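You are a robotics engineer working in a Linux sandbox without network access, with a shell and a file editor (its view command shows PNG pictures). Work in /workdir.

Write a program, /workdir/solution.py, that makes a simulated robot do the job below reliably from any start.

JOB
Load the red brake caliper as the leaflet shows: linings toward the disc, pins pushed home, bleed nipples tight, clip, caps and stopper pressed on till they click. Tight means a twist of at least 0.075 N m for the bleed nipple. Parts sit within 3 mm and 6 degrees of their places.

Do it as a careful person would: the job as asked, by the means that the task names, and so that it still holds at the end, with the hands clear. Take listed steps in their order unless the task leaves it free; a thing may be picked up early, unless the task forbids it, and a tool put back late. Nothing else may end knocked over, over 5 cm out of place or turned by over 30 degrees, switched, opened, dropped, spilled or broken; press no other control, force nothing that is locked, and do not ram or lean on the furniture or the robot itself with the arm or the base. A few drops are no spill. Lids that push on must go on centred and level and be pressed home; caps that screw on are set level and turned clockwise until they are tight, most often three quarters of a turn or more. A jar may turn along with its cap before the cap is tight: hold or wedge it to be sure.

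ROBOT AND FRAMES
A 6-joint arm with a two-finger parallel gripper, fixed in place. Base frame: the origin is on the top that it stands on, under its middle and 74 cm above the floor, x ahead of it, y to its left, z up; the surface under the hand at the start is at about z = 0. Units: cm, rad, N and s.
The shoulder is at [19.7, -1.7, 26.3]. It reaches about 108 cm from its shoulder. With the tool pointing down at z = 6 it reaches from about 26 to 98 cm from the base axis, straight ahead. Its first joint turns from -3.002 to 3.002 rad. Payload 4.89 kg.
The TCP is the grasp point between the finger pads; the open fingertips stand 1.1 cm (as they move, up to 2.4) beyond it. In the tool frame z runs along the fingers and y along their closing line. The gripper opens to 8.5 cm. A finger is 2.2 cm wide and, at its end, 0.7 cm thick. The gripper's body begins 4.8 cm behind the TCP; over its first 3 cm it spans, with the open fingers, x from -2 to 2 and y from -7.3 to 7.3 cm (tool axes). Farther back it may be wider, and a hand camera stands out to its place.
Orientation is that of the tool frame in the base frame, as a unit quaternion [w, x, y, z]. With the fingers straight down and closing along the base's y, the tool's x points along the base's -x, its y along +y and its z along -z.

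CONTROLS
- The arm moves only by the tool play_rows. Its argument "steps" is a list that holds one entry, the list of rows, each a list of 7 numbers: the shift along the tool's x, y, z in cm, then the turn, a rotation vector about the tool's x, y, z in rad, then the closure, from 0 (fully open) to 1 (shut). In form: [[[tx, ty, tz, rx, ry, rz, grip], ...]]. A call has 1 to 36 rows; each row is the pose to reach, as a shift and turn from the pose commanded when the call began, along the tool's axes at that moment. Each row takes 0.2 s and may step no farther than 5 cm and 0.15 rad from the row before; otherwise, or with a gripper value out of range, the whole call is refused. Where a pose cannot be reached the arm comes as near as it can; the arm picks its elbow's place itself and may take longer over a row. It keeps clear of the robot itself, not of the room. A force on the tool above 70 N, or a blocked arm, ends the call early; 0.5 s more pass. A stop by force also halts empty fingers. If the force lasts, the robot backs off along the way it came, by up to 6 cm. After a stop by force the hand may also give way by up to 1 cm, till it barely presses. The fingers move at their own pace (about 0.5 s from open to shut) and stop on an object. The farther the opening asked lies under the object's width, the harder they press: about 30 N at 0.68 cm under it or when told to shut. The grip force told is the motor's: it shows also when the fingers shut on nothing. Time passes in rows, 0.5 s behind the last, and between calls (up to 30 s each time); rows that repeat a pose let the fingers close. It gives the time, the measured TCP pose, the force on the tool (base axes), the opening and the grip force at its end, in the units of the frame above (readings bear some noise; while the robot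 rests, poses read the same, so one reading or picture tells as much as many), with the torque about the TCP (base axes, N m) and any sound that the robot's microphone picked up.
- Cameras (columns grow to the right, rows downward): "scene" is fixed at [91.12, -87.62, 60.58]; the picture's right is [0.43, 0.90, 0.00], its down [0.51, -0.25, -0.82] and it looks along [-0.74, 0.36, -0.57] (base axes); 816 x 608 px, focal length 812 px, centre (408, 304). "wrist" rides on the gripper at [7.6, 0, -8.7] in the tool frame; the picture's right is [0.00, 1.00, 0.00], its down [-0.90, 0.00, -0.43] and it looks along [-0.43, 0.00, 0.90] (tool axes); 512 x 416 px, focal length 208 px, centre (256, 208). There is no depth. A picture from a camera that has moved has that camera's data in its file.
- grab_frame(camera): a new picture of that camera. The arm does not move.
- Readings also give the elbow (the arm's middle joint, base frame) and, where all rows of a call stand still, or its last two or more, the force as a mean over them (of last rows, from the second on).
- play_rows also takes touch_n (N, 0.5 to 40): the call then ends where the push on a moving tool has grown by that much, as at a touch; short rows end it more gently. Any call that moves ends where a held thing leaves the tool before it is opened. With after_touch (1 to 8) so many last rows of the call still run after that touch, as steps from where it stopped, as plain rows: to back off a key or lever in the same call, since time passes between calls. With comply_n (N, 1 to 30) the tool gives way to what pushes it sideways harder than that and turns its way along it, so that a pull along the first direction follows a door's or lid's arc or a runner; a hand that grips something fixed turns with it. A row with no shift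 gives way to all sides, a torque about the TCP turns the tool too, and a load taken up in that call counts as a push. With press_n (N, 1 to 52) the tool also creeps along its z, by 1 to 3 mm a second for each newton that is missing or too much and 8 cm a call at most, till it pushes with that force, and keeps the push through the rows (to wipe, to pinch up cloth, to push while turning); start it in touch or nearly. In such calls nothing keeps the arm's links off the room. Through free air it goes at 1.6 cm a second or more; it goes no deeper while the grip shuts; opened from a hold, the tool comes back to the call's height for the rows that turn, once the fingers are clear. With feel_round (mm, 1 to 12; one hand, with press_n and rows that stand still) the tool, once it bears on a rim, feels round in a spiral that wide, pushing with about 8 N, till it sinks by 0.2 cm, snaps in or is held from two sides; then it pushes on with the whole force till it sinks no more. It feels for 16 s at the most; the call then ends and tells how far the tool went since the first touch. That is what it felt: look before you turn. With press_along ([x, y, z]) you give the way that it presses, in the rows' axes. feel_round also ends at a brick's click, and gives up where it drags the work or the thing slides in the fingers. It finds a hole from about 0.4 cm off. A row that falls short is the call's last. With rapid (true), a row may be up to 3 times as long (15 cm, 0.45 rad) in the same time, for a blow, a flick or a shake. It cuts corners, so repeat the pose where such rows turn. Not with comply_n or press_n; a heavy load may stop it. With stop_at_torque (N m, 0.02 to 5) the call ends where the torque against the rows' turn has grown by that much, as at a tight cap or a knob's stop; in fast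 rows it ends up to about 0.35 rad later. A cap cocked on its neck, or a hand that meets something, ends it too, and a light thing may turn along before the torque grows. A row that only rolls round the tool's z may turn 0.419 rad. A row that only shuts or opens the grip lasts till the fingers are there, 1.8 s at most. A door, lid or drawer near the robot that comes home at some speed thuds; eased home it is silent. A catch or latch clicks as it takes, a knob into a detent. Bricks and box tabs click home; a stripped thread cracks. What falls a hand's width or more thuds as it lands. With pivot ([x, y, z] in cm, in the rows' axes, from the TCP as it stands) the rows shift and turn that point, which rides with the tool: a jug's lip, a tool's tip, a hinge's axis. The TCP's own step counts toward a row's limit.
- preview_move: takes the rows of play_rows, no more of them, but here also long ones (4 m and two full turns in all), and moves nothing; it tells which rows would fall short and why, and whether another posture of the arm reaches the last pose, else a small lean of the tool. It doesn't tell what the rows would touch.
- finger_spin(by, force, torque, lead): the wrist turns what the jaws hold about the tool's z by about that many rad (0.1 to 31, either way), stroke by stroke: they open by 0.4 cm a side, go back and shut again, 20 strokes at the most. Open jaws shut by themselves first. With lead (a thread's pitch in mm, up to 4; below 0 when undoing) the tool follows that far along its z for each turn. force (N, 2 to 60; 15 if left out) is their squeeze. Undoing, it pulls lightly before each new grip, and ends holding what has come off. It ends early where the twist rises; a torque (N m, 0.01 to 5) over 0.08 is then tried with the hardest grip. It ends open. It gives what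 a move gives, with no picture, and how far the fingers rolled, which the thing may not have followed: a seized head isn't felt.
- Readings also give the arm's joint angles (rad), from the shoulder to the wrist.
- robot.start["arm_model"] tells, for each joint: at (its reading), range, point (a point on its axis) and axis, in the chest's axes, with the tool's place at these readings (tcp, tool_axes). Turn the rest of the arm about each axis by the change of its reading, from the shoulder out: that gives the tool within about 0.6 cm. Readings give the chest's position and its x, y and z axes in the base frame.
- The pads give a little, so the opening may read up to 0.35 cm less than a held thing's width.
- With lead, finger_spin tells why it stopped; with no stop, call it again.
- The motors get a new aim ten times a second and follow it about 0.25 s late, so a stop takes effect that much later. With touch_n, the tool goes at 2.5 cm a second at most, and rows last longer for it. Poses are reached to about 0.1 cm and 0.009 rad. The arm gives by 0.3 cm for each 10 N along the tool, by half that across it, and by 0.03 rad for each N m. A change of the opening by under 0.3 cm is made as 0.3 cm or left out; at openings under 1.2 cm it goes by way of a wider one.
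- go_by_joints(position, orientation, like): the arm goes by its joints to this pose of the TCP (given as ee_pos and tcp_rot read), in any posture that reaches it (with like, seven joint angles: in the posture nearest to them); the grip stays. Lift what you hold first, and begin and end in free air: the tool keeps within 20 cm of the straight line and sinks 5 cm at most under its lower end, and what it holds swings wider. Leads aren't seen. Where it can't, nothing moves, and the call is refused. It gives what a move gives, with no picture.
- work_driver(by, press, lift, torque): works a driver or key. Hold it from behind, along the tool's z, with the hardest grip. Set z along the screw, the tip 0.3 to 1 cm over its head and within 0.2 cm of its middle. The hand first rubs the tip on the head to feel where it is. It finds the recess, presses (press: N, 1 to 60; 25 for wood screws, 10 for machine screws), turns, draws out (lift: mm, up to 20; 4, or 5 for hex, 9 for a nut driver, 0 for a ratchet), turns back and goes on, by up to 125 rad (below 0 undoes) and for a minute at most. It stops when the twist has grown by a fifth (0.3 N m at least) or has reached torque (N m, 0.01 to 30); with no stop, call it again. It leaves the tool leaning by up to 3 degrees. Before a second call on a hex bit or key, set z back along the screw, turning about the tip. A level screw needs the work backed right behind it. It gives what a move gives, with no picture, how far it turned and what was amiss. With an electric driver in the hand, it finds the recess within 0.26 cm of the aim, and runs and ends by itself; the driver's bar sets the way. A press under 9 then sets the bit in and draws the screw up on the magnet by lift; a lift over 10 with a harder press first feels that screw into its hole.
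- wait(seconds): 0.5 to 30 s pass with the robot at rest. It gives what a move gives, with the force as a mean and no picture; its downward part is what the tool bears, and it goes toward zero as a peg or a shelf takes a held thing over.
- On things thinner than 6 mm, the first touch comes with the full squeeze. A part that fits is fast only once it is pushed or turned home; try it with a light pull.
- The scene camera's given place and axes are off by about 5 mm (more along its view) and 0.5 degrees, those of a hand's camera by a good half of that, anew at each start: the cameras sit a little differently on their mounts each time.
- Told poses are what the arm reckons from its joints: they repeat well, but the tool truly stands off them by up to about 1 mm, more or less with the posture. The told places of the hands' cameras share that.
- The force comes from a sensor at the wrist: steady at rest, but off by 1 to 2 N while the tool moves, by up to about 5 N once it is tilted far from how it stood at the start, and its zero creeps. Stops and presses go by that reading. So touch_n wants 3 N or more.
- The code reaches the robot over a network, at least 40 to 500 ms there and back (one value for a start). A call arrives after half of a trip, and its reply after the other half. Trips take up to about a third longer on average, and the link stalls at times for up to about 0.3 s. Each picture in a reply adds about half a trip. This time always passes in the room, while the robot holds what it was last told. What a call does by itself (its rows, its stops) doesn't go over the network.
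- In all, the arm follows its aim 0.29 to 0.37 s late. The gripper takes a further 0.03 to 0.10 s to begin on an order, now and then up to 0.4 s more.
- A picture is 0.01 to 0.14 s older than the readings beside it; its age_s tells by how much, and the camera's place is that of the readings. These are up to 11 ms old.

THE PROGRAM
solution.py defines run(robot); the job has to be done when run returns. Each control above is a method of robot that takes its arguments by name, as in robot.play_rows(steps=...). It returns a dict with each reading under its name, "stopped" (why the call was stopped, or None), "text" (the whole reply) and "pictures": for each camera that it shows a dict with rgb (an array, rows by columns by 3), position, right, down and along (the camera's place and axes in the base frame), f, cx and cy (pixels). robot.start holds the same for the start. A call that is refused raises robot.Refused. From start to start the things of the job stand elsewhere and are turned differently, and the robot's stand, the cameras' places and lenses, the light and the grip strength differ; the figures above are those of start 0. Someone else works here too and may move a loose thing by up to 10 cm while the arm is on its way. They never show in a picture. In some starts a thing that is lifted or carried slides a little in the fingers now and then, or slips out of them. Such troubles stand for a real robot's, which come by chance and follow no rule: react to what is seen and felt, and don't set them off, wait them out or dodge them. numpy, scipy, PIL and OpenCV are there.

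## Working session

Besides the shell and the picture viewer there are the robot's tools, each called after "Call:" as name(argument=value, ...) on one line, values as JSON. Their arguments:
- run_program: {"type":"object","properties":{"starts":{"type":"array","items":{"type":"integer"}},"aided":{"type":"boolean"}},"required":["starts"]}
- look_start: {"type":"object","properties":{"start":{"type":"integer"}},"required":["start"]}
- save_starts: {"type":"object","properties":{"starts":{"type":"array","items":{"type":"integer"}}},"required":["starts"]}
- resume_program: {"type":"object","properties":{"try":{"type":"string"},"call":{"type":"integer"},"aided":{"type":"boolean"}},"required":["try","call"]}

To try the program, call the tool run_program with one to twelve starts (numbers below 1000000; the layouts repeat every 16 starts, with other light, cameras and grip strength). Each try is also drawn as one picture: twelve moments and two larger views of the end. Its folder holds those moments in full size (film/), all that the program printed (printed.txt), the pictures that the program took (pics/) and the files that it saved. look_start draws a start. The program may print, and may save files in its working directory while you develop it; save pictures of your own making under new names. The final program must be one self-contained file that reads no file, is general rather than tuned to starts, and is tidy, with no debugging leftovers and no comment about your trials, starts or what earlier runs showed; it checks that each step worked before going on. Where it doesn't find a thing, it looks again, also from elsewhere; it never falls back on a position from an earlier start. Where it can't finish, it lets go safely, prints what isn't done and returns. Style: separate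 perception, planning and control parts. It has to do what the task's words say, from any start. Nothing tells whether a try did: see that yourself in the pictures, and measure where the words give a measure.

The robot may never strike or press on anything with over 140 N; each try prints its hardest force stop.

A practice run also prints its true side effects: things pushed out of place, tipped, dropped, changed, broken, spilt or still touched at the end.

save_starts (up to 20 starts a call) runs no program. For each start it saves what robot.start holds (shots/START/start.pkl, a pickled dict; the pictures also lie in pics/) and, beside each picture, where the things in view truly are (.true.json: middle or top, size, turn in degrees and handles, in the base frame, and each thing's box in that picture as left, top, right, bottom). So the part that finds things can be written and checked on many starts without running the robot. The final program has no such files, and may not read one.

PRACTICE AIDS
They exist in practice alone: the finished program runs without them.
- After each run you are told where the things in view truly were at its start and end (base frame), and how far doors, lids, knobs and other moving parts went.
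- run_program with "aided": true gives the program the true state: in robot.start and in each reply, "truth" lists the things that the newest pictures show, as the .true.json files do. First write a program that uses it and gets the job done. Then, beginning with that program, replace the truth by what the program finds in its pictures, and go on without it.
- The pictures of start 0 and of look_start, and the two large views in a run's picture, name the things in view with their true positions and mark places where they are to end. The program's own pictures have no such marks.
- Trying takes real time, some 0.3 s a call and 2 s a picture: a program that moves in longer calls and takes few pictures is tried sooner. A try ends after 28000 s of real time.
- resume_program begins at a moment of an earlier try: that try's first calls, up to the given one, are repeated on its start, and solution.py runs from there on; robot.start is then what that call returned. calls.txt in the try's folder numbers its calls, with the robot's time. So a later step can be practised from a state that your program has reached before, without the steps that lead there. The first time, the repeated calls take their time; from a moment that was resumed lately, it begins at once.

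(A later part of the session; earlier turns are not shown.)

```bash
cd /workdir; cat src/42_grips.py src/50_hand.py
```

```text
@dataclass
class Grasp:
    """How to take a part."""
    tool: np.ndarray
    held: np.ndarray            # the part's pose in the tool frame
    width: float
    opening: float
    grazing: bool               # whether the fingertips have to feel for the top that it lies on


@dataclass
class Place:
    """Where to let go of a part, and how to get it there."""
    pose: np.ndarray
    toll: float                 # the cost of what is left to do from there
    way: np.ndarray
    run_up: float               # from how far before it the part is moved by feel
    caught: float               # how far before it the part may come to a stop
    gap: float | None = None    # None where the part is only laid down for a better grip


class GripPlanner:
    """Chooses how to take a part so that it can be put in, by way of the table if need be."""
    NARROWNESS = np.array([np.inf, 6, 3, 1.2, 0.3, 0, 0])

    def __init__(self, planner, world, part):
        self.planner, self.terrain, self.stores = planner, world.terrain(part), world.free_stores(part)
        self.kind, self.seat, self.way = kind, seat, way = part.kind, part.seat, part.way
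        (self.grips, self.widths, flaws), self.stages = kind.grips, []
        self.flaws = flaws + 2.5 * (self.widths[:, None] == part.misses).sum(1)
        self.seats = [Place(shift(-gap * way) @ seat, 3 * (gap - kind.releases[0]), way,
                            kind.entry + 0.6 - gap, kind.caught - gap, gap) for gap in kind.releases]

    def crowding(self, terrain, tools, opening):
        """A cost for how close the hand comes to anything."""
        close, wide = hand_points(round(opening, 2))
        fingers = terrain.grade(tools, close, 0.07)
        cost, free = self.NARROWNESS[fingers], fingers > 0
        body = terrain.grade(tools[free], wide, 0.35)
        cost[free] += self.NARROWNESS[np.maximum(body - 1, np.minimum(body, 1))]
        return cost

    def strain(self, tools, level=1):
        """A cost for slanted poses, and for those at the end of the arm's reach."""
        cost = 0.6 * (tilt(tools) / (45 * DEG)) ** 2 + level * (tools[..., 2, 1] / 0.26) ** 2
        spare, _, links = self.planner.arm.posture(tools)
        spare = np.minimum(spare, self.planner.arm.posture(shift(0, 0, 7) @ tools)[0])
        clear = self.terrain.above(links, self.terrain.arm_layer).min(-1) > 0
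        cost += np.clip(2 - spare, 0, 2) + self.planner.distaste(tools)
        return np.where(clear & (spare > 0), cost, np.inf)

    def costs(self, grips, widths, pose, around=None):
        """Per grip and symmetry: the cost of holding the part at a pose, and the best opening.

        To take the part, the open fingers have to keep clear of the terrain `around` it.
        """
        terrain, level, plays = self.terrain, *((1, (0.7, 1.4)) if around else (4, (0.5,)))
        tools = pose @ self.kind.symmetries @ grips[:, None]
        costs, openings = np.full(tools.shape[:2], np.inf), np.zeros(tools.shape[:2])
        fair = (tilt(tools) < 66 * DEG) & (np.abs(tools[..., 2, 1]) < 0.6 / level)
        for width in np.unique(widths):
            tips = list(itertools.product((-1.1, 1.1), (-width / 2, width / 2), [fingertip(width)]))
            chosen = fair & (widths == width)[:, None]
            chosen[chosen] = terrain.grade(tools[chosen], np.array(tips), 0.07) > 0
            costs[chosen] = self.strain(tools[chosen], level)
            chosen &= costs < np.inf
            choices = np.clip(width + np.array(plays), 1.3, OPEN)
            opened = np.array([self.crowding(around or terrain, tools[chosen], choice)
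                               for choice in choices])
            costs[chosen] += np.maximum(self.crowding(terrain, tools[chosen], width), opened.min(0))
            openings[chosen] = choices[opened.argmin(0)]
        return costs, openings

    def free_spot(self):
        """A bare place on the table in front of the caliper."""
        spots = transform(self.terrain.bench, np.mgrid[-14:18, -20:-11, :1].reshape(3, -1).T)
        room = self.terrain.above(spots, -self.terrain.room(0))
        return spots[np.argmax(np.minimum(room, 7) - 0.03 * length(spots - origin(self.seat)))]

    def resting_places(self):
        """Where the part can be laid down: on the table, or on or in one of its racks."""
        kind, spot = self.kind, self.free_spot()
        places = [Place(shift(spot + fall * Z) @ turn(Z, heading) @ rest, 3 * fall, -Z, 1.2, 1.1)
                  for rest in kind.rests for fall in (0, 0.5)
                  for heading in circle(1 if kind.turns > 2 and rest[2, 2] > 0.9 else 8)]
        places += [Place(self.terrain.bench @ shift(0, 0, fall) @ perch, 3 * fall, -Z, 1.2, 1.1)
                   for perch in kind.perches for fall in (0, 0.5)]
        return places + [Place(store, 0, -Z, 2.6, 0.9) for store in self.stores]

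    def add_stages(self, ahead):
        """Adds resting places. Tells for each grip what then lies ahead of it at the least."""
        grips, widths, flaws, places = self.grips, self.widths, self.flaws, self.resting_places()
        falls = np.array([place.toll for place in places])
        holds, takes = (np.array([self.costs(grips, widths, shift(0, 0, -sunk) @ place.pose)[0].min(1)
                                  for place, sunk in zip(places, sinks)])
                        for sinks in (0 * falls, falls / 3))
        for _ in range(3):
            tolls = 4 + falls + (takes + flaws + ahead).min(1)
            ahead = np.minimum(ahead, (holds + tolls[:, None]).min(0))
        self.stages = [replace(place, toll=toll) for place, toll in zip(places, tolls)]
        return ahead

    def direct_costs(self):
        """For each grip, the cost of putting the part straight into its seat."""
        return np.min([self.costs(self.grips, self.widths, place.pose)[0].min(1) + place.toll
                       for place in self.seats], 0)

    def grasp(self, pose, around):
        """The best way to take the part from a pose, or None."""
        grips, widths, flaws = self.grips, self.widths, self.flaws
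        if self.kind.turns > 2:
            pose = pose @ turn(Z, np.arctan2(pose[2, 1], pose[2, 0]))
        costs, openings = self.costs(grips, widths, pose, around)
        first = costs.min(1) + flaws
        if first.min() == np.inf:
            return None
        ahead = self.direct_costs()
        if (first + ahead).min() > first.min() + (ahead + flaws).min() + 4:
            ahead = self.add_stages(ahead)
        best = np.argmin(first + ahead)
        if first[best] + ahead[best] == np.inf:
            return None
        turned = costs[best].argmin()
        tool, width = pose @ self.kind.symmetries[turned] @ grips[best], widths[best]
        clearance = self.terrain.above(transform(tool, hand_points(width)[0]), self.terrain.height)
        return Grasp(tool, inverse(grips[best]), width, openings[best, turned],
                     self.kind.shape is SHIM and width > 1 and clearance.min() < 0.2)

    def drag(self, pose, around):
        """A pose with the shut fingertips on top of the part, and a pull toward more room."""
        terrain, feet = self.terrain, transform(pose, self.kind.shape.feet)
        room = -terrain.room(feet[:, 2].min() + 0.35)
        pulls = rotate(terrain.bench @ turn(Z, circle(24)), X) * (2.5 + 0.3 * self.kind.shape.radius)
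        steps = np.linspace(0, 1, 6)[:, None, None] * pulls
        rooms = (terrain.above(feet + steps[:, :, None], room) - feet[:, 2]).clip(0, 3)
        pull = pulls[np.argmax(rooms[-1].min(1) + rooms[-1].mean(1) - 9 * (rooms == 0).mean((0, 2))
                               - 0.1 * length(origin(pose) + pulls - self.free_spot()))]
        top = origin(pose) - terrain.above(origin(pose), around.widened[1]) * Z
        leans = np.r_[turn(X, np.array([0, 20, -20, 40, -40]) * DEG), turn(Y, np.array([20, -20]) * DEG)]
        spots = [shift(-x, -y, -fingertip(0)) for x in (0, -0.8, 0.8) for y in (0, -0.4, 0.4)]
        tools = (upright(top, circle(12))[:, None, None] @ leans[:, None] @ spots).reshape(-1, 4, 4)
        costs = (self.strain(tools, 0.2) + length(origin(tools @ shift(0, 0, fingertip(0))) - top)
                 + np.max([self.crowding(terrain, shift(share * pull - 0.2 * Z) @ tools, 0)
                           for share in (0, 0.5, 1)], 0))
        if costs.min() == np.inf:
            raise Trouble("found no way to take it")
        return tools[costs.argmin()], pull

    def place(self, grasp, places):
        """The best of some places for a part as it now sits in the hand, or None."""
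        costs = np.array([self.costs(inverse(grasp.held)[None], np.array([grasp.width]),
                                     place.pose)[0][0] + place.toll for place in places])
        best, turned = np.unravel_index(costs.argmin(), costs.shape)
        if costs.min() == np.inf:
            return None
        return replace(places[best], pose=places[best].pose @ self.kind.symmetries[turned])

    def rest(self, grasp):
        """The best place to lay the part down as it now sits in the hand, or None."""
        if not self.stages:
            self.add_stages(self.direct_costs())
        return self.place(grasp, self.stages)

    def way_in(self, place):
        """The poses through which the part goes to a place, from where it can meet nothing."""
        gap, aside = self.kind.lead_in
        if place.gap is None or not aside:
            return [shift(-place.run_up * place.way) @ place.pose, place.pose]
        across = self.terrain.bench[:3, 1]
        aside *= across * np.sign(origin(self.seat - self.terrain.bench) @ across)
        return [shift(aside - back * place.way) @ place.pose
                for back in (place.run_up, gap - place.gap)] + [place.pose]

    def offsets(self, way):
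        """Sideways shifts to try where the part meets a rim, the smallest first."""
        across = np.array([np.cross(self.terrain.bench[:3, 0], way), self.terrain.bench[:3, 0]])
        return np.concatenate([radius * rotate(turn(Z, circle(count)), X)[:, :2] @ across
                               for radius, count in ((0, 1), (0.13, 6), (0.26, 10), (0.39, 12))])

    def easiest(self, tools, opening):
        """The least crowded and least strained of some tool poses."""
        costs = (self.strain(tools) + np.minimum(self.crowding(self.terrain, tools, opening), 50)
                 + 0.15 * self.planner.arm.posture(tools)[1] ** 2)
        if costs.min() == np.inf:
            raise Trouble(f"cannot reach the {self.kind.name}")
        return tools[costs.argmin()]

    def over(self, point, opening):
        """A pose from straight above, with the fingertips at a point."""
        tools = self.terrain.bench[:3, :3] @ upright((0, 0, 0), circle(24))[:, :3, :3]
        return self.easiest(rigid(tools, point) @ shift(0, 0, -fingertip(opening)), opening)

    def poke(self):
        """The pose in which the shut fingers touch the part when it is home."""
        crown = origin(self.seat @ shift(0, 0, self.kind.crown))
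        if self.way[2] < -0.5:
            return self.over(crown, 0)
        heading = np.arctan2(self.way[1], self.way[0])
        return self.easiest(upright(crown - 1.1 * self.way + (fingertip(0) - 0.7) * Z,
                                    heading + circle(2)), 0)


# ======================================================================================
# Control
# ======================================================================================

def tool_pose(reply):
    return rigid(Rotation.from_quat(np.roll(reply["tcp_rot"], -1)).as_matrix(), reply["ee_pos"])


class Hand:
    """Sends motions to the robot and keeps its latest readings."""

    def __init__(self, robot):
        self.robot, self.clicks = robot, 0
        self._read(robot.start)
        self.aim, self.asked, self.unloaded = self.pose, min(self.opening, OPEN), self.force

    def _read(self, reply):
        self.pose, self.opening = tool_pose(reply), reply["opening"]
        self.force, self.stopped = np.array(reply["ft_force"]), reply["stopped"]
        self.joints = np.array(reply["joint angles"])
        self.clicks += any(word in str(reply.get("heard")) for word in ("snap", "click"))
        self.short = any(key.startswith("out of reach") for key in reply)

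    def _call(self, control, **arguments):
        try:
            reply = getattr(self.robot, control)(**arguments)
        except self.robot.Refused as refusal:
            raise Trouble(f"the robot refused a move: {refusal}") from None
        self._read(reply)
        if self.stopped and "left the tool" in self.stopped:
            self.aim = self.pose
            raise Slipped("it slipped out of the fingers")
        return reply

    def body(self):
        return Body(gripper(round(min(self.opening, OPEN), 1)), self.pose)

    def picture(self, camera):
        return self.robot.grab_frame(camera=camera)["pictures"][camera]

    def play(self, path, **options):
        """Follows a path. Tells whether it got to the end of it."""
        path, closure = np.array(path), float(np.clip(1 - self.asked / OPEN, 0, 1))
        while len(path):
            rows = untwist(inverse(self.aim) @ path[:36])
            count = np.argmax(np.r_[length(rows[:, 3:]) > 2.6, True])
            self._call("play_rows", steps=[[row + [closure] for row in rows[:count].tolist()]],
                       **options)
            if "on the row's line" in str(self.stopped):
                way = unit(origin(path[count - 1] - self.aim))
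                self.aim = shift(way * dot(origin(self.pose - self.aim), way)) @ self.aim
                return False
            if self.stopped or self.short:
                self.aim = self.pose
                return False
            self.aim, path = path[count - 1], path[count:]
        return True

    def glide(self, goal, stride=1.0, **options):
        """Moves along a straight line. Tells whether it got there."""
        step = untwist(inverse(self.aim) @ goal)
        count = int(max(length(step[:3]) / stride, length(step[3:]) / 0.1)) + 1
        return self.play(self.aim @ twist(np.linspace(0, step, count + 1)[1:]), **options)

    def hop(self, pose, joints):
        """Goes to a pose by the joints, in the posture nearest to the given one."""
        orientation = np.roll(Rotation.from_matrix(pose[:3, :3]).as_quat(), 1)
        self._call("go_by_joints", position=origin(pose).tolist(),
                   orientation=orientation.tolist(), like=joints.tolist())
        self.aim = self.pose
        if self.stopped:
            raise Trouble(f"the arm was stopped on its way: {self.stopped}")

    def set_opening(self, opening):
        if opening != self.asked:
            self.asked = opening
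            self.play([self.aim])

    def note_free_air(self):
        """Zeroes the force, and draws the aim, which every stop blurs, toward the measured pose."""
        self.aim = self.aim @ twist(0.25 * untwist(inverse(self.aim) @ self.pose))
        self.unloaded = self.force

    def resistance(self, way):
        return dot(self.unloaded - self.force, way)

    def sideways_push(self, way):
        return length(np.cross(self.unloaded - self.force, way))

    def advance(self, goal, limit=4, stride=0.15):
        """Moves straight on till something resists with that force. Tells whether nothing did."""
        way = unit(origin(goal) - origin(self.aim))
        for _ in range(8):
            if self.glide(goal, stride, touch_n=limit) and self.resistance(way) < limit:
                return True
            if self.short or "blocked" in str(self.stopped):
                self.glide(shift(-0.5 * way) @ self.aim)
                raise Trouble("the arm did not get to its place")
            ahead = dot(origin(goal) - origin(self.aim), way)
            self.glide(shift(min(0.1 + 0.04 * limit, ahead) * way) @ self.aim, 0.15)
            if self.resistance(way) > 0.8 * limit:
                break
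        self.ease_off(way)
        return False

    def press(self, way, force):
        """Pushes on till it clicks or the force is reached. Tells how far it then had got."""
        clicks = self.clicks
        for _ in range(force // 3 + 8):
            if self.clicks > clicks or self.resistance(way) > force:
                break
            self.glide(shift(0.18 * way) @ self.aim, 0.1)
        deepest = self.pose
        self.ease_off(way)
        return deepest

    def ease_off(self, way):
        """Takes back as much of the aim as the arm has not been able to follow."""
        lag = max(dot(origin(self.aim) - origin(self.pose), way), 0)
        self.glide(shift(-lag * way) @ self.aim, 0.3)

    def spin(self, angle, torque):
        """Screws in what lies between the jaws. Tells whether the torque came, and after how far."""
        reply = self._call("finger_spin", by=angle, force=15, torque=torque, lead=1.0)
        self.aim, self.asked = self.pose, self.opening
        return "rose to the torque" in str(self.stopped), abs(reply.get("fingers rolled", 0))
```

```bash
cd /workdir; cat src/52_scout.py src/54_job.py
```

```text
class Scout:
    """Moves the hand through free air and keeps the world up to date with its camera."""
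    # Heading and pitch in degrees, and distance, of the views that calibrate the camera.
    ROUND_THE_CALIPER = ((-140, 0, 20), (-90, -18, 21), (-90, 25, 19), (0, -15, 22), (0, 45, 22),
                         (90, 45, 21), (120, 10, 20))
    SURE, LIKELY = 0.3, 0.18

    def __init__(self, hand, planner):
        self.hand, self.planner, self.world = hand, planner, None

    def travel(self, goal, terrain, load=None):
        """Goes to a pose through free air."""
        hand = self.hand
        for _ in range(3):
            routes = self.planner.routes(terrain, hand.aim, goal, round(hand.opening, 1), load)
            path = next(routes, None)
            if path is None:
                break
            if hand.play(path):
                hand.note_free_air()
                return
            if hand.stopped:
                raise Trouble(f"the arm was stopped on its way: {hand.stopped}")
            hand.glide(shift(0, 0, 4) @ hand.pose, 2)
        self.planner.shunned.append(goal)
        raise Trouble("the arm did not get to its place")

    def withdraw(self):
        """Lifts the hand clear of the work, as far as the arm can."""
        with suppress(Trouble):
            self.hand.glide(shift(0, 0, max(25 - self.hand.aim[2, 3], 0)) @ self.hand.aim, 3)

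    def view(self):
        hand, world = self.hand.body(), self.world
        return View(self.hand.picture("wrist"), [hand], world.mount, world.table)

    def side_view(self):
        hand, first = self.hand.body(), self.world.overview
        return View(self.hand.picture("scene"), [hand], inverse(first.told) @ first.camera,
                    first.table)

    def tour(self, tools, terrain):
        """Pictures from those of the poses that can be reached."""
        views = []
        self.hand.set_opening(OPEN)
        for tool in tools:
            try:
                self.travel(tool, terrain)
            except Trouble:
                if self.hand.stopped:
                    raise
            else:
                views.append(self.view())
        if not views:
            raise Lost("found no place to look from")
        return views

    def look_at(self, spots, heights, count, part=None):
        """Pictures of some spots, or of the part that they outline."""
        terrain, cover = self.world.terrain(), self.world.terrain(part)
        spots = spots + np.maximum(0.5 - cover.above(spots, cover.height), 0)[:, None] * Z
        return self.tour(self.planner.viewpoints(terrain, cover, self.hand.pose, spots, heights,
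                                                 count, part is not None), terrain)

    def close_ups(self, part, count=3):
        corners = transform(part.pose, part.shape.corners)
        octants = rotate(part.pose, np.array(list(itertools.product((-1, 1), repeat=3))))
        spots = np.r_[corners[np.argmax(corners @ octants.T, 0)], [origin(part.pose)]]
        return self.look_at(spots, np.array([11.5, 14, 17, 21]) + 0.8 * part.shape.radius, count,
                            part)

    def sweep(self, frame, reach, heights, count):
        """Pictures of the table within some reach to each side of a frame."""
        grid = np.mgrid[-1:1:17j, -1:1:13j, :1].reshape(3, -1).T * (*reach, 0)
        spots = transform(frame, grid)
        return self.look_at(spots[within_bounds(self.world.bodies(), spots)], heights, count)

    def unfold(self):
        """Brings the arm into its working posture, by moves that the robot finds clear."""
        try:
            for joints in self.planner.arm.unfolding(self.hand.joints):
                self.hand.hop(self.planner.arm.tool(joints), joints)
        except Trouble as trouble:
            raise Trouble(f"the arm cannot get clear of its mast: {trouble}") from None

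    def glimpses(self):
        """Pictures in which to seek the bench: from where the arm is, then from all round."""
        hand = self.hand
        for lookout in (None, *self.planner.lookouts(hand.pose)):
            if lookout is not None:
                hand.glide(shift(0, 0, lookout[2, 3] - hand.aim[2, 3]) @ hand.aim, 4)
                hand.play(self.planner.line(hand.aim, lookout))
            yield from (View(hand.picture(camera)) for camera in ("scene", "wrist"))

    def round_the_caliper(self, pose):
        """Pictures of a supposed caliper from above and, if it is there, from close by."""
        self.world = World(pose)
        above = self.planner.aimed(pose @ shift(0, 0, 4), -90, 25, 38)
        top, = self.tour([shift(0, 0, max(32 - above[2, 3], 0)) @ above], self.world.terrain())
        pose, rating = spot_bench(top)
        if rating < self.SURE:
            raise Lost("the caliper is not there")
        self.world.place_bench(pose)
        terrain = self.world.terrain()
        tools = np.array([self.planner.aimed(pose @ shift(0, 0, 4), *outlook)
                          for outlook in self.ROUND_THE_CALIPER])
        return self.tour(tools[self.planner.allows(terrain, tools)], terrain) + [top]

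    def find_bench(self):
        """Finds the caliper and fits both cameras to it. Gives the pictures taken of it."""
        overview = View(self.hand.picture("scene"))
        for glimpse in self.glimpses():
            pose, rating = spot_bench(glimpse)
            try:
                views = self.round_the_caliper(pose) if rating > self.SURE else []
            except Lost:
                continue
            if views and self.world.learn_bench(views) > 0.35:
                self.world.learn_scene(overview)
                return views
        raise Trouble("cannot find the caliper")

    def survey(self):
        """Learns where the bench, the leaflet and the loose parts are."""
        views, world = self.find_bench(), self.world
        views += self.sweep(world.bench.pose @ shift(3, -1.5, 0), (30, 19.5), (22, 28), 8)
        world.leaflet = Body(LEAFLET, spot_leaflet(views, world.bench))
        for part in sorted(world.parts, key=lambda part: part.shape is CAP):
            if part.pose is None:
                part.pose = next((pose for pose, _ in world.candidates(part, views, 5)), None)

    def confirm(self, part):
        """Fits a part anew to close-ups of its last known place. Tells how sure that is."""
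        try:
            pose, rating = self.world.fit_lying(part, self.close_ups(part))
        except Lost:
            return 0
        if rating > 0:
            part.pose = pose
        return rating / part.kind.clarity

    def guesses(self, part):
        """Poses that a part may have: its last one, those round about, then those anywhere."""
        bench, sweeps = self.world.bench.pose, []
        if part.pose is not None:
            sweeps.append((rigid(bench[:3, :3], origin(part.pose) * (1, 1, 0)), (12, 12), (20, 26), 4))
            yield part.pose
        sweeps += [(bench @ shift(1, -5, 0), (41, 30), (22, 28), 12),
                   (bench @ shift(3, -1.5, 0), (32, 21), (16, 19), 14)]
        for sweep in sweeps:
            views = self.sweep(*sweep)
            fits = self.world.candidates(part, views, 4 + len(views) // 2)
            yield from (pose for pose, _ in fits[:3])

    def locate(self, part):
        """Finds a part's exact pose, wherever it has got to."""
        best, likeliest = self.LIKELY, None
        for part.pose in self.guesses(part):
            rating = self.confirm(part)
            if rating > self.SURE:
                return
            if rating > best:
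                best, likeliest = rating, part.pose
        part.pose = likeliest
        if likeliest is None:
            raise Lost("cannot find it")


class Fitting:
    """The work of getting one part into its seat."""
    TRIES, TORQUE = 20, 0.18

    def __init__(self, scout, part):
        self.scout, self.hand, self.world = scout, scout.hand, scout.world
        self.part, self.kind, self.seat = part, part.kind, part.seat
        self.way, self.grasp, self.fumbles = part.way, None, 0

    def planner(self):
        return GripPlanner(self.scout.planner, self.world, self.part)

    def carry_out(self):
        """Takes one step after the other with the part, till it is home.

        A part that is captive in the caliper is checked by touch, any other by sight as well.
        """
        part, self.part.done = self.part, False
        for _ in range(self.TRIES):
            try:
                if not (self.kind.captive and part.gap() < np.inf):
                    self.scout.locate(part)
                if part.gap() == np.inf:
                    self.transfer()
                elif part.fast and part.gap() < 0.3:
                    part.done = True
                    return
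                else:
                    self.drive_home()
            except Lost:
                break
            except Trouble as trouble:
                print(f"{self.kind.name}: {trouble}")
                self.let_go()
        raise Trouble(f"could not fit the {self.kind.name}")

    def transfer(self):
        """Takes the part to its seat, or lays it down if it needs another grip."""
        planner, part, around = self.planner(), self.part, self.world.terrain()
        grasp, part.fast = planner.grasp(part.pose, around), False
        if grasp is None or self.fumbles > 1:
            self.fumbles = 0
            self.drag(*planner.drag(part.pose, around))
        else:
            self.take(grasp)
            if not self.deliver(planner, lambda: planner.place(grasp, planner.seats + planner.stages)):
                self.scout.planner.shunned.append(grasp.tool)
                if not any(self.deliver(planner, lambda: planner.rest(grasp)) for _ in range(2)):
                    self.set_down(planner)
        self.let_go()

    def drag(self, tool, pull):
        """Draws the part under the fingertips to where the fingers can get round it."""
        hand = self.hand
        hand.set_opening(0)
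        self.scout.travel(shift(0, 0, 3) @ tool, self.world.terrain())
        self.scout.planner.shunned.append(tool)
        if hand.advance(shift(0, 0, -0.5) @ tool):
            raise Trouble("it has been moved")
        hand.glide(shift(0, 0, -0.2) @ hand.aim)
        hand.glide(shift(pull) @ hand.aim, 0.3, touch_n=20)
        self.part.pose = shift(0.7 * pull) @ self.part.pose

    def deliver(self, planner, choose):
        """Carries the part to the place chosen for its present hold. Tells whether it is there."""
        for _ in range(4):
            place = choose()
            if place is None:
                return False
            before = planner.way_in(place)[0] @ inverse(self.grasp.held)
            if not self.carry(shift(0, 0, 1.5) @ before, planner.terrain):
                return False
            if self.check_hold() < 0.25:
                break
        if self.insert(planner, place):
            return True
        if place.gap is None:
            self.scout.planner.shunned.append(place.pose @ inverse(self.grasp.held))
        return False

    def carry(self, tool, terrain):
        """Moves the hand with the part through free air. Tells whether it got there."""
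        try:
            self.scout.travel(tool, terrain, Body(self.kind.shape, self.grasp.held))
        except Slipped:
            raise
        except Trouble:
            return False
        return True

    def set_down(self, planner):
        """Lowers the part, turned as it is, till it touches: on a bare spot if it can get there."""
        hand = self.hand
        self.carry(shift(planner.free_spot() + 9 * Z - origin(hand.aim @ self.grasp.held)) @ hand.aim,
                   planner.terrain)
        hand.advance(shift(0, 0, -hand.aim[2, 3]) @ hand.aim, 5, 0.4)

    def take(self, grasp):
        hand, terrain = self.hand, self.world.terrain()
        lacking = 1 - self.scout.planner.headroom(terrain, grasp.tool[None], grasp.opening)[0]
        hand.set_opening(grasp.opening)
        self.scout.travel(shift(0, 0, max(lacking, 2)) @ grasp.tool, terrain)
        pose, rating = self.world.fit_in_place(self.part, [self.scout.view()], self.part.pose[None],
                                               looseness(self.part.pose, 0.12))
        if rating is not None and (rating < 0 or length(origin(pose - self.part.pose)) > 0.4):
            raise Trouble("it has been moved")
        self.fumbles += 1
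        self.lower(grasp.tool)
        if grasp.grazing:
            self.graze(grasp)
        hand.set_opening(0)
        self.grasp = grasp
        if not max(grasp.width - 0.55, 0.08) < hand.opening < grasp.width + 0.35:
            self.scout.planner.shunned.append(grasp.tool)
            self.part.misses.append(grasp.width)
            raise Trouble("the fingers missed it")
        grasp.held = shift(dot(origin(grasp.tool - hand.pose), hand.pose[:3, :3].T) * (1, 0, 1)
                           ) @ grasp.held
        if not hand.advance(shift(0, 0, 2.5) @ hand.aim, 12, 0.4):
            raise Trouble("it is stuck")
        self.check_hold()
        self.fumbles = 0

    def graze(self, grasp):
        """Sets the hand so high that its fingertips, which advance as they shut, just touch down."""
        hand, advance = self.hand, fingertip(grasp.width) - fingertip(grasp.opening)
        hand.advance(shift(0, 0, -advance - 0.4) @ grasp.tool, 3, 0.08)
        hand.glide(shift(0, 0, advance * np.cos(tilt(hand.aim))) @ hand.aim)

    def lower(self, tool):
        """Lowers the empty hand to a pose beside the part."""
        hand = self.hand
        with suppress(Trouble):
            if hand.advance(shift(0, 0, 1.5) @ tool, 5, 0.4):
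                if hand.advance(tool) or hand.pose[2, 3] < tool[2, 3] + 0.12:
                    return
        self.scout.planner.shunned.append(tool)
        raise Trouble("the hand met something")

    def check_hold(self):
        """Measures how the part sits in the fingers. Tells how far it has moved there."""
        hand, grasp, part = self.hand, self.grasp, self.part
        part.pose = before = hand.pose @ grasp.held
        if hand.opening < max(grasp.width - 0.55, 0.08):
            raise Slipped("it is no longer in the fingers")
        if part.shape is SHIM and grasp.width < 1:      # it stands edge-on to the wrist camera
            return 0
        views = [self.scout.view()] + [self.scout.side_view() for _ in range(self.kind.captive)]
        part.pose, _ = self.world.fit_held(part, views, hand.pose, grasp)
        grasp.held = inverse(hand.pose) @ part.pose
        return length(transform(part.pose, part.shape.corners)
                      - transform(before, part.shape.corners)).max()

    def insert(self, planner, place):
        """Feels the part into a place, as far as the fingers can take it. Tells whether it went."""
        hand, kind, way, clicks = self.hand, self.kind, place.way, self.hand.clicks
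        before, *goals = planner.way_in(place) @ inverse(self.grasp.held)
        if not hand.advance(before, 5, 0.4):
            return False
        aside, snug = np.zeros(3), place.gap is None or not kind.captive
        for goal in goals:
            for aside in aside + planner.offsets(way):
                last = hand.aim
                hand.glide(shift(aside - dot(origin(goal - last), way) * way) @ goal, 0.15)
                if snug and hand.sideways_push(way) > 7:
                    hand.glide(shift(0.25 * way) @ last, 0.15)
                    break
                free = hand.advance(shift(aside) @ goal, kind.nudge)
                if free or dot(origin(goals[-1] - hand.pose), way) < place.caught:
                    break
                hand.glide(shift(-0.25 * way) @ hand.aim)
            else:
                hand.advance(shift(aside) @ before, 12, 0.4)
                return False
        if kind.clicks and place.gap == 0 and tilt(hand.pose) < 20 * DEG:
            hand.press(way, kind.push)
        self.part.fast = hand.clicks > clicks
        return True

    def let_go(self):
        """Opens the fingers, if they hold the part, and lifts the hand clear."""
        hand, grasp, part = self.hand, self.grasp, self.part
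        if grasp is not None:
            part.pose, self.grasp = hand.pose @ grasp.held, None
            if part.gap() == np.inf:
                part.pose = self.world.fallen(part)
            hand.set_opening(float(np.clip(grasp.width + 0.5, 1.3, OPEN)))
        terrain = self.world.terrain()
        lacking = 1.5 - min(self.scout.planner.headroom(terrain, hand.aim[None], opening)[0]
                            for opening in (0, OPEN))
        clear = shift(0, 0, lacking) @ hand.aim
        for opening in (hand.asked, hand.asked + 0.6, hand.asked + 1.5, 0) if lacking > 0 else ():
            hand.set_opening(min(opening, OPEN))
            if hand.advance(clear, 12, 0.4):
                break

    def drive_home(self):
        planner = self.planner()
        if self.kind.shape is NIPPLE:
            self.screw(planner.over(origin(self.seat) - 0.1 * Z, 2.6))
        else:
            self.poke(planner.poke())
        self.let_go()

    def poke(self, tool):
        """Pushes the part home with the shut fingers, and feels how far in it is."""
        hand, part, clicks = self.hand, self.part, self.hand.clicks
        before = shift(-(part.gap() + 0.8) * self.way) @ tool
        hand.set_opening(0)
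        self.scout.travel(shift(0, 0, 2) @ before, self.world.terrain())
        if not hand.advance(before, 5, 0.4) and self.way[2] > -0.5:
            part.pose = shift(-1.5 * self.way) @ part.pose
            raise Trouble("the fingers met something")
        if hand.advance(shift(0.6 * self.way) @ tool) and hand.clicks == clicks:
            part.pose = None
            raise Trouble("it is not in its seat")
        gap = dot(origin(tool - hand.press(self.way, self.kind.push)), self.way)
        hand.glide(shift(-0.5 * self.way) @ hand.aim)
        part.pose = shift(-max(gap, 0) * self.way) @ self.seat
        part.fast = hand.clicks > clicks or gap < 0.15

    def screw(self, tool):
        """Turns the nipple till it is tight, and till it stays so at a second try."""
        hand = self.hand
        hand.set_opening(2.6)
        self.scout.travel(shift(0, 0, 3.5) @ tool, self.world.terrain())
        self.lower(tool)
        for _ in range(8):
            tight, rolled = hand.spin(2 * np.pi, self.TORQUE)
            self.part.fast = tight and rolled < 0.5
            if self.part.fast:
                return
            hand.glide(rigid(hand.aim[:3, :3], origin(tool)))
        raise Trouble("it does not come tight")


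def run(robot):
    """Fits the parts in the leaflet's order, then looks the uppermost ones over once more."""
    scout = Scout(Hand(robot), Planner(robot.start))
    try:
        scout.unfold()
        scout.survey()
        parts = scout.world.parts
        for part in parts + [part for part in parts if part.kind.clicks]:
            Fitting(scout, part).carry_out()
    except Trouble as trouble:
        parts = scout.world.parts if scout.world else [Part(kind) for kind in KINDS]
        print(f"Stopped: {trouble}. Not done:",
              ", ".join(part.kind.name for part in parts if not part.done))
    scout.withdraw()
```

```bash
cd /workdir; cat dev/rec.py dev/trace.py dev/chaos.py dev/resume.py dev/ed.py dev/sm2.py dev/lg.sh dev/calls.py; ls runs | tail -30; du -sh runs; df -h /workdir | tail -1
```

```text
# ---------------- dev only ----------------
import pickle as _pk, builtins as _b, time as _t
np.set_printoptions(precision=2,suppress=True,linewidth=190)
def log(*a):
    with open('log.txt','a') as f: _b.print(*a,file=f)
class Rec:
    def __init__(s,r):
        s.r=r; s.start=r.start; s.Refused=r.Refused; s.f=open('rec.pkl','wb'); _pk.dump(('start',{},r.start),s.f); s.n=0; s.tag=''; s.last=r.start; s.truth=r.start.get('truth')
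    def __getattr__(s,name):
        def call(**kw):
            s.n+=1
            try: o=getattr(s.r,name)(**kw)
            except s.Refused as e:
                _pk.dump((name,dict(kw,tag=s.tag),str(e)),s.f); s.f.flush(); raise
            _pk.dump((name,dict(kw,tag=s.tag),dict(o)),s.f); s.f.flush()
            if 'clock' in o: s.last=o
            if o.get('truth') is not None: s.truth=o['truth']
            return o
        return call

_NAMES={'pad':'caliper pad','shim':'pad shim','pin':'pad pin','clip':'spring clip','bleed nipple':'bleed nipple','cap':'dust cap','stopper':'port stopper'}
_R=None; _W=None; _fits=None; _TB=None
def print(*a):
    log('!!',_R.n,*a)
def _b3(p): return origin(inverse(_W.bench.pose)@p)
def _truth(part,pose,far=99):
    c=[t for t in _R.truth or [] if t['name']==_NAMES[part.kind.name]]
    if not c or _TB is None or pose is None: return ''
    d=[origin(inverse(_TB)@shift(t['centre']))-_b3(pose) for t in c]; i=np.argmin(length(np.array(d)))
    return f'truth-est {d[i]} t{c[i].get("tilt",0)}'+' far'*bool(length(d[i])>far)
def _wrap(cls,name,after):
    f=getattr(cls,name)
    def g(self,*a,**k):
        try: o=f(self,*a,**k)
        except Trouble as e:
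            if cls is not Hand: log(' ',_R.n,name,'raised',e)
            raise
        after(self,o,*a,**k); return o
    setattr(cls,name,g)
def _state(w): return dict(bench=w.bench.pose,leaf=w.leaflet.pose,mount=w.mount,table=w.table,scene=w.overview and (inverse(w.overview.told)@w.overview.camera,w.overview.table),parts=[p.pose for p in w.parts])
def _fit(name):
    def after(w,o,part,views,*a):
        ids=[v.id for v in (views if isinstance(views,list) else [views])]
        _pk.dump((name,_R.n,_state(w),w.parts.index(part),ids,[getattr(x,'__dict__',x) for x in a],o),_fits); _fits.flush()
        if name=='candidates': log(' ',_R.n,name,part.kind.name,*['%s %.2f'%(_b3(p).round(1),r) for p,r in o[:4]]); return
        if o[0] is None: log(' ',_R.n,name,None); return
        d=untwist(inverse(part.pose)@o[0]) if part.pose is not None else np.zeros(6)
        (name!='fit_held' or length(d)>1e-4 or 'far' in _truth(part,o[0],.3)) and log(' ',_R.n,name,part.kind.name,_b3(o[0]),'z',(inverse(w.bench.pose)@o[0])[:3,2],'r=%s'%(o[1] and round(float(o[1]),2)),'moved %.2f %.0fdeg'%(length(d[:3]),length(d[3:] if part.kind.turns<3 else d[3:5])/DEG),_truth(part,o[0]))
    _wrap(World,name,after)
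for _n in('candidates','fit_lying','fit_held'): _fit(_n)
def _viewed(s,v): v.id=_R.n
_wrap(Scout,'view',_viewed)
def _learned(w,o,views):
    global _W,_TB
    _W=w; log('bench',origin(w.bench.pose),'agree %.2f'%o,len(views),'mount',untwist(w.mount))
    pins=[t for t in _R.start.get('truth') or [] if t['name']=='pad pin']
    if pins:
        B=turn(Z,pins[0]['yaw']*DEG); O=np.mean(np.unique([t['centre'] for t in pins],axis=0),0)-B[:3,:3]@[16.81,6.4,0]; O[2]=0; _TB=shift(O)@B
_wrap(World,'learn_bench',_learned)
def _hs(h): return '%s F%s w%.2f'%(_b3(h.pose) if _W else '',(h.force-h.unloaded).round(1),h.opening)
_wrap(Hand,'advance',lambda h,o,goal,*a:o or log('   ',_R.n,'blocked %.2f before'%length(origin(goal-h.pose)),_hs(h)))
_wrap(Hand,'press',lambda h,o,*a:log('   ',_R.n,'press',_b3(o),'clicks',h.clicks))
_wrap(Hand,'spin',lambda h,o,*a:log('   ',_R.n,'spin',o,_hs(h),h.stopped))
_wrap(Hand,'play',lambda h,o,*a,**k:(h.short and log('   ',_R.n,'SHORT',_hs(h),[v[:150] for k,v in _R.last.items() if k.startswith('out of')]),_R.last.get('heard') and log('   ',_R.n,'heard',_R.last['heard'])))
_wrap(GripPlanner,'grasp',lambda p,g,*a:log(' ',_R.n,'grasp',g and '%s tilt %.0f w%.1f o%.1f'%(_b3(g.tool),tilt(g.tool)/DEG,g.width,g.opening),'stages' if p.stages else ''))
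_wrap(GripPlanner,'place',lambda p,o,g,*a:log(' ',_R.n,'place',o and '%s gap %s tilt %.0f'%(_b3(o.pose),o.gap,tilt(o.pose@inverse(g.held))/DEG),'w%.2f'%_R.last['opening']))
_wrap(Fitting,'carry_out',lambda f,o:log('HOME',f.kind.name,_R.n,'t=%.0f'%_R.last['clock'],'gap %.2f'%f.part.gap()))
_wrap(Fitting,'poke',lambda f,o,t:log(' ',_R.n,'poke',_b3(t),f.part.fast,'gap %.2f'%f.part.gap()))
_wrap(Scout,'survey',lambda s,o:log('surveyed',_R.n,'t=%.0f'%_R.last['clock'],'leaflet',untwist(inverse(_W.bench.pose)@_W.leaflet.pose)[[0,1,5]]))
_wrap(Scout,'side_view',_viewed)
_run=run
def run(robot):
    global _R,_fits
    _R=Rec(robot); _fits=open('fits.pkl','wb')
    try: _run(_R)
    except Exception:
        import traceback; log('CRASH',traceback.format_exc())
    log('END',_R.n,'t=%.0f'%_R.last['clock'],'cpu %.0f'%_t.process_time(),'rss',__import__('resource').getrusage(0).ru_maxrss//1024)
_wrap(GripPlanner,'drag',lambda p,o,*a:log(' ',_R.n,'DRAG',_b3(o[0]),'tilt %.0f'%(tilt(o[0])/DEG),rotate(inverse(_W.bench.pose),o[1])))
_wrap(Fitting,'graze',lambda f,o,g:log(' ',_R.n,'graze %.2f'%(f.hand.pose[2,3]-g.tool[2,3])))
_wrap(Fitting,'set_down',lambda f,o,p:log(' ',_R.n,'SET_DOWN'))

import os as _os
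_seed=int(_os.getcwd().split('start')[-1]) if 'start' in _os.getcwd() else int(abs(_t.time()*1e3))%1000
_dice=np.random.default_rng(_seed); _dropped=set(); _CH=open('/workdir/tmp/chaos.txt').read().split()
_carry=Fitting.carry
def _drop(f,tool,terrain):
    i=f.world.parts.index(f.part)
    if i in _dropped or f.kind.name.split()[-1] not in _CH: return _carry(f,tool,terrain)
    _dropped.add(i); h=f.hand
    path=next(f.scout.planner.routes(terrain,h.aim,tool,round(h.opening,1),Body(f.kind.shape,f.grasp.held)))
    path=path[:max(int(len(path)*_dice.uniform(.15,.7)),2)]
    h.play(path); g=h.aim@twist(np.r_[0,0,-1,_dice.normal(size=3)*.12]); h.glide(g)
    log(' ',_R.n,'CHAOS',f.kind.name,_b3(h.pose@f.grasp.held)); h.set_opening(OPEN); f.grasp=None
    raise Slipped('chaos')
Fitting.carry=_drop
def _run(robot):
    sc=Scout(Hand(robot),Planner(robot.start)); sc.unfold(); sc.survey(); log('seed',_seed)
    last=max(i for i,p in enumerate(sc.world.parts) if p.kind.name.split()[-1] in _CH)
    for p in sc.world.parts[:last+1]:
        try: Fitting(sc,p).carry_out()
        except Trouble as e: print('GAVE UP',e)
    sc.withdraw()

def _load(p):
    f=open(p,'rb'); out=[]
    while True:
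        try: out.append(_pk.load(f))
        except (EOFError,_pk.UnpicklingError): return out
def _resume(robot):
    global _W,_TB
    run,n=open('/workdir/tmp/resume.txt').read().split()[:2]; n=int(n)
    st=_pk.load(open(f'/workdir/runs/{run}/rec.pkl','rb'))[2]; F=_load(f'/workdir/runs/{run}/fits.pkl')
    f=[f for f in F if f[1]<=n][-1]; s=f[2]
    sc=Scout(Hand(robot),Planner(st)); w=sc.world=World(s['bench']); w.leaflet=Body(LEAFLET,s['leaf']); w.mount,w.table=s['mount'],s['table']
    w.overview=View(st['pictures']['scene'],mount=s['scene'][0],table=s['scene'][1])
    for p,q in zip(w.parts,s['parts']): p.pose=q
    if f[0]=='fit_lying': w.parts[f[3]].pose=f[6][0]
    t=_R.start; _R.start=st; _learned(w,0,[]); _R.start=t
    _job(sc,f[3])
def _job(sc,i):
    for p in sc.world.parts[i:i+int((open('/workdir/tmp/resume.txt').read().split()+[1])[2])]:
        try: Fitting(sc,p).carry_out()
        except Trouble as e: print('GAVE UP',e)
    sc.withdraw()
_run=_resume
"""sub(file, old, new): exact single replacement in src"""
def sub(f,a,b):
    import glob
    f=glob.glob(f'/workdir/src/{f}*')[0] if '/' not in f else f
    s=open(f).read(); assert s.count(a)==1,(f,s.count(a),a[:60]); open(f,'w').write(s.replace(a,b))
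def between(f,a,b,new):
    import glob
    f=glob.glob(f'/workdir/src/{f}*')[0] if '/' not in f else f
    s=open(f).read(); assert s.count(a)==1,(f,s.count(a),a[:60]); i=s.index(a); j=s.index(b,i+1) if b else len(s); open(f,'w').write(s[:i]+new+s[j:])
import sys,glob,re,itertools
for d in sorted(glob.glob(f'/workdir/runs/{sys.argv[1]}_start*'),key=lambda s:int(s.split('start')[1])):
    ev=[]
    for l in open(d+'/log.txt'):
        w=l.split()
        if w[0]=='HOME': ev.append(('%s'%w[-5][:3].upper(),w[-4]))
        elif w[0]=='!!':
            t=' '.join(w[2:]); t='GAVEUP' if 'GAVE' in t else 'STOP' if 'Stopped' in t else t.split(': ',1)[-1]
            for a,b in (('slipped','SLIP'),('no way','noway'),('moved','moved'),('missed','miss'),('met some','met'),('not get','reach'),('stuck','stuck'),('no longer','gone'),('not in its','noseat'),('stopped on','STOPPED'),('chaos','*')):
                if a in t: t=b
            ev.append((t[:30],w[1]))
        elif w[0] in('CRASH','END'): ev.append((w[0],w[1]))
        elif len(w)>1 and w[1] in('DRAG','SET_DOWN'): ev.append((w[1].lower()[:4],w[0]))
        elif len(w)>2 and w[1]=='place' and 'gap None' in l: ev.append(('stage',w[0]))
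    out=[]
    for k,g in itertools.groupby(ev,key=lambda e:e[0]):
        g=list(g); out.append(f'{k}{g[0][1]}'+(f'x{len(g)}' if len(g)>1 and k not in('PAD','SHI','PIN','NIP','CAP') else ''.join(','+e[1] for e in g[1:])))
    print('==',d.split('start')[1],' '.join(out)[:int(sys.argv[2]) if len(sys.argv)>2 else 500])
#!/bin/bash
# lg.sh start from to : log lines by call number
f=$(ls -d /workdir/runs/*_start$1 2>/dev/null | tail -1)/log.txt; [[ $1 == *_* ]] && f=/workdir/runs/$1/log.txt
awk -v a=$2 -v b=$3 '{n=($1=="!!"||$1=="END"||$1=="surveyed")?$2:($1=="HOME"?($3+0?$3:$4):$1)} (n+0>=a && n+0<=b) || /CRASH|File|Error/' $f | sed -E 's/ +/ /g; s/\[ /[/g; s/ \]/]/g; s/truth-est/te/; s/fit_//; s/moved /mv/' | cut -c1-${4:-150}
from dv import *
run=sys.argv[1]; run=run if 'start' in run else sorted(glob.glob(f'/workdir/runs/*_start{run}'))[-1].split('/')[-1]
R=records(run); B=fits(run)[0][2]['bench']; a,b=int(sys.argv[2]),int(sys.argv[3]); prev=None
np.set_printoptions(precision=2)
for n,(name,k,o) in enumerate(R):
    if isinstance(o,str): print(n,'refused',o) if a<=n<=b else 0; continue
    if 'ee_pos' not in o: continue
    P=tool_pose(o)
    if a<=n<=b:
        r=np.array(k['steps'][0]) if 'steps' in k else np.zeros((1,7))
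        print(n,len(r),k.get('touch_n',''),'cmd',rotate(inverse(B)@prev,r[-1,:3]),'%.1f'%(length(r[-1,3:6])/DEG),'got',origin(inverse(B)@P)-origin(inverse(B)@prev),'%.1f'%(length(untwist(inverse(prev)@P)[3:])/DEG),'at',origin(inverse(B)@P),'F',rotate(inverse(B),np.array(o['ft_force'])).round(1),'w',o['opening'],(o['stopped'] or '')[:int(sys.argv[4]) if len(sys.argv)>4 else 45],o.get('heard',''))
    prev=P
021_start7
021_start8
022_start41
022_start57
023_start57
024_start41
024_start57
025_start57
026_start0
026_start1
026_start11
026_start12
026_start14
026_start15
026_start4
026_start41
026_start5
026_start6
026_start64
026_start9
027_start5
028_start0
028_start1
028_start10
028_start2
028_start3
028_start5
028_start6
028_start8
029_start2
11G	runs
/dev/vda        252G   12G   70G  15% /
```

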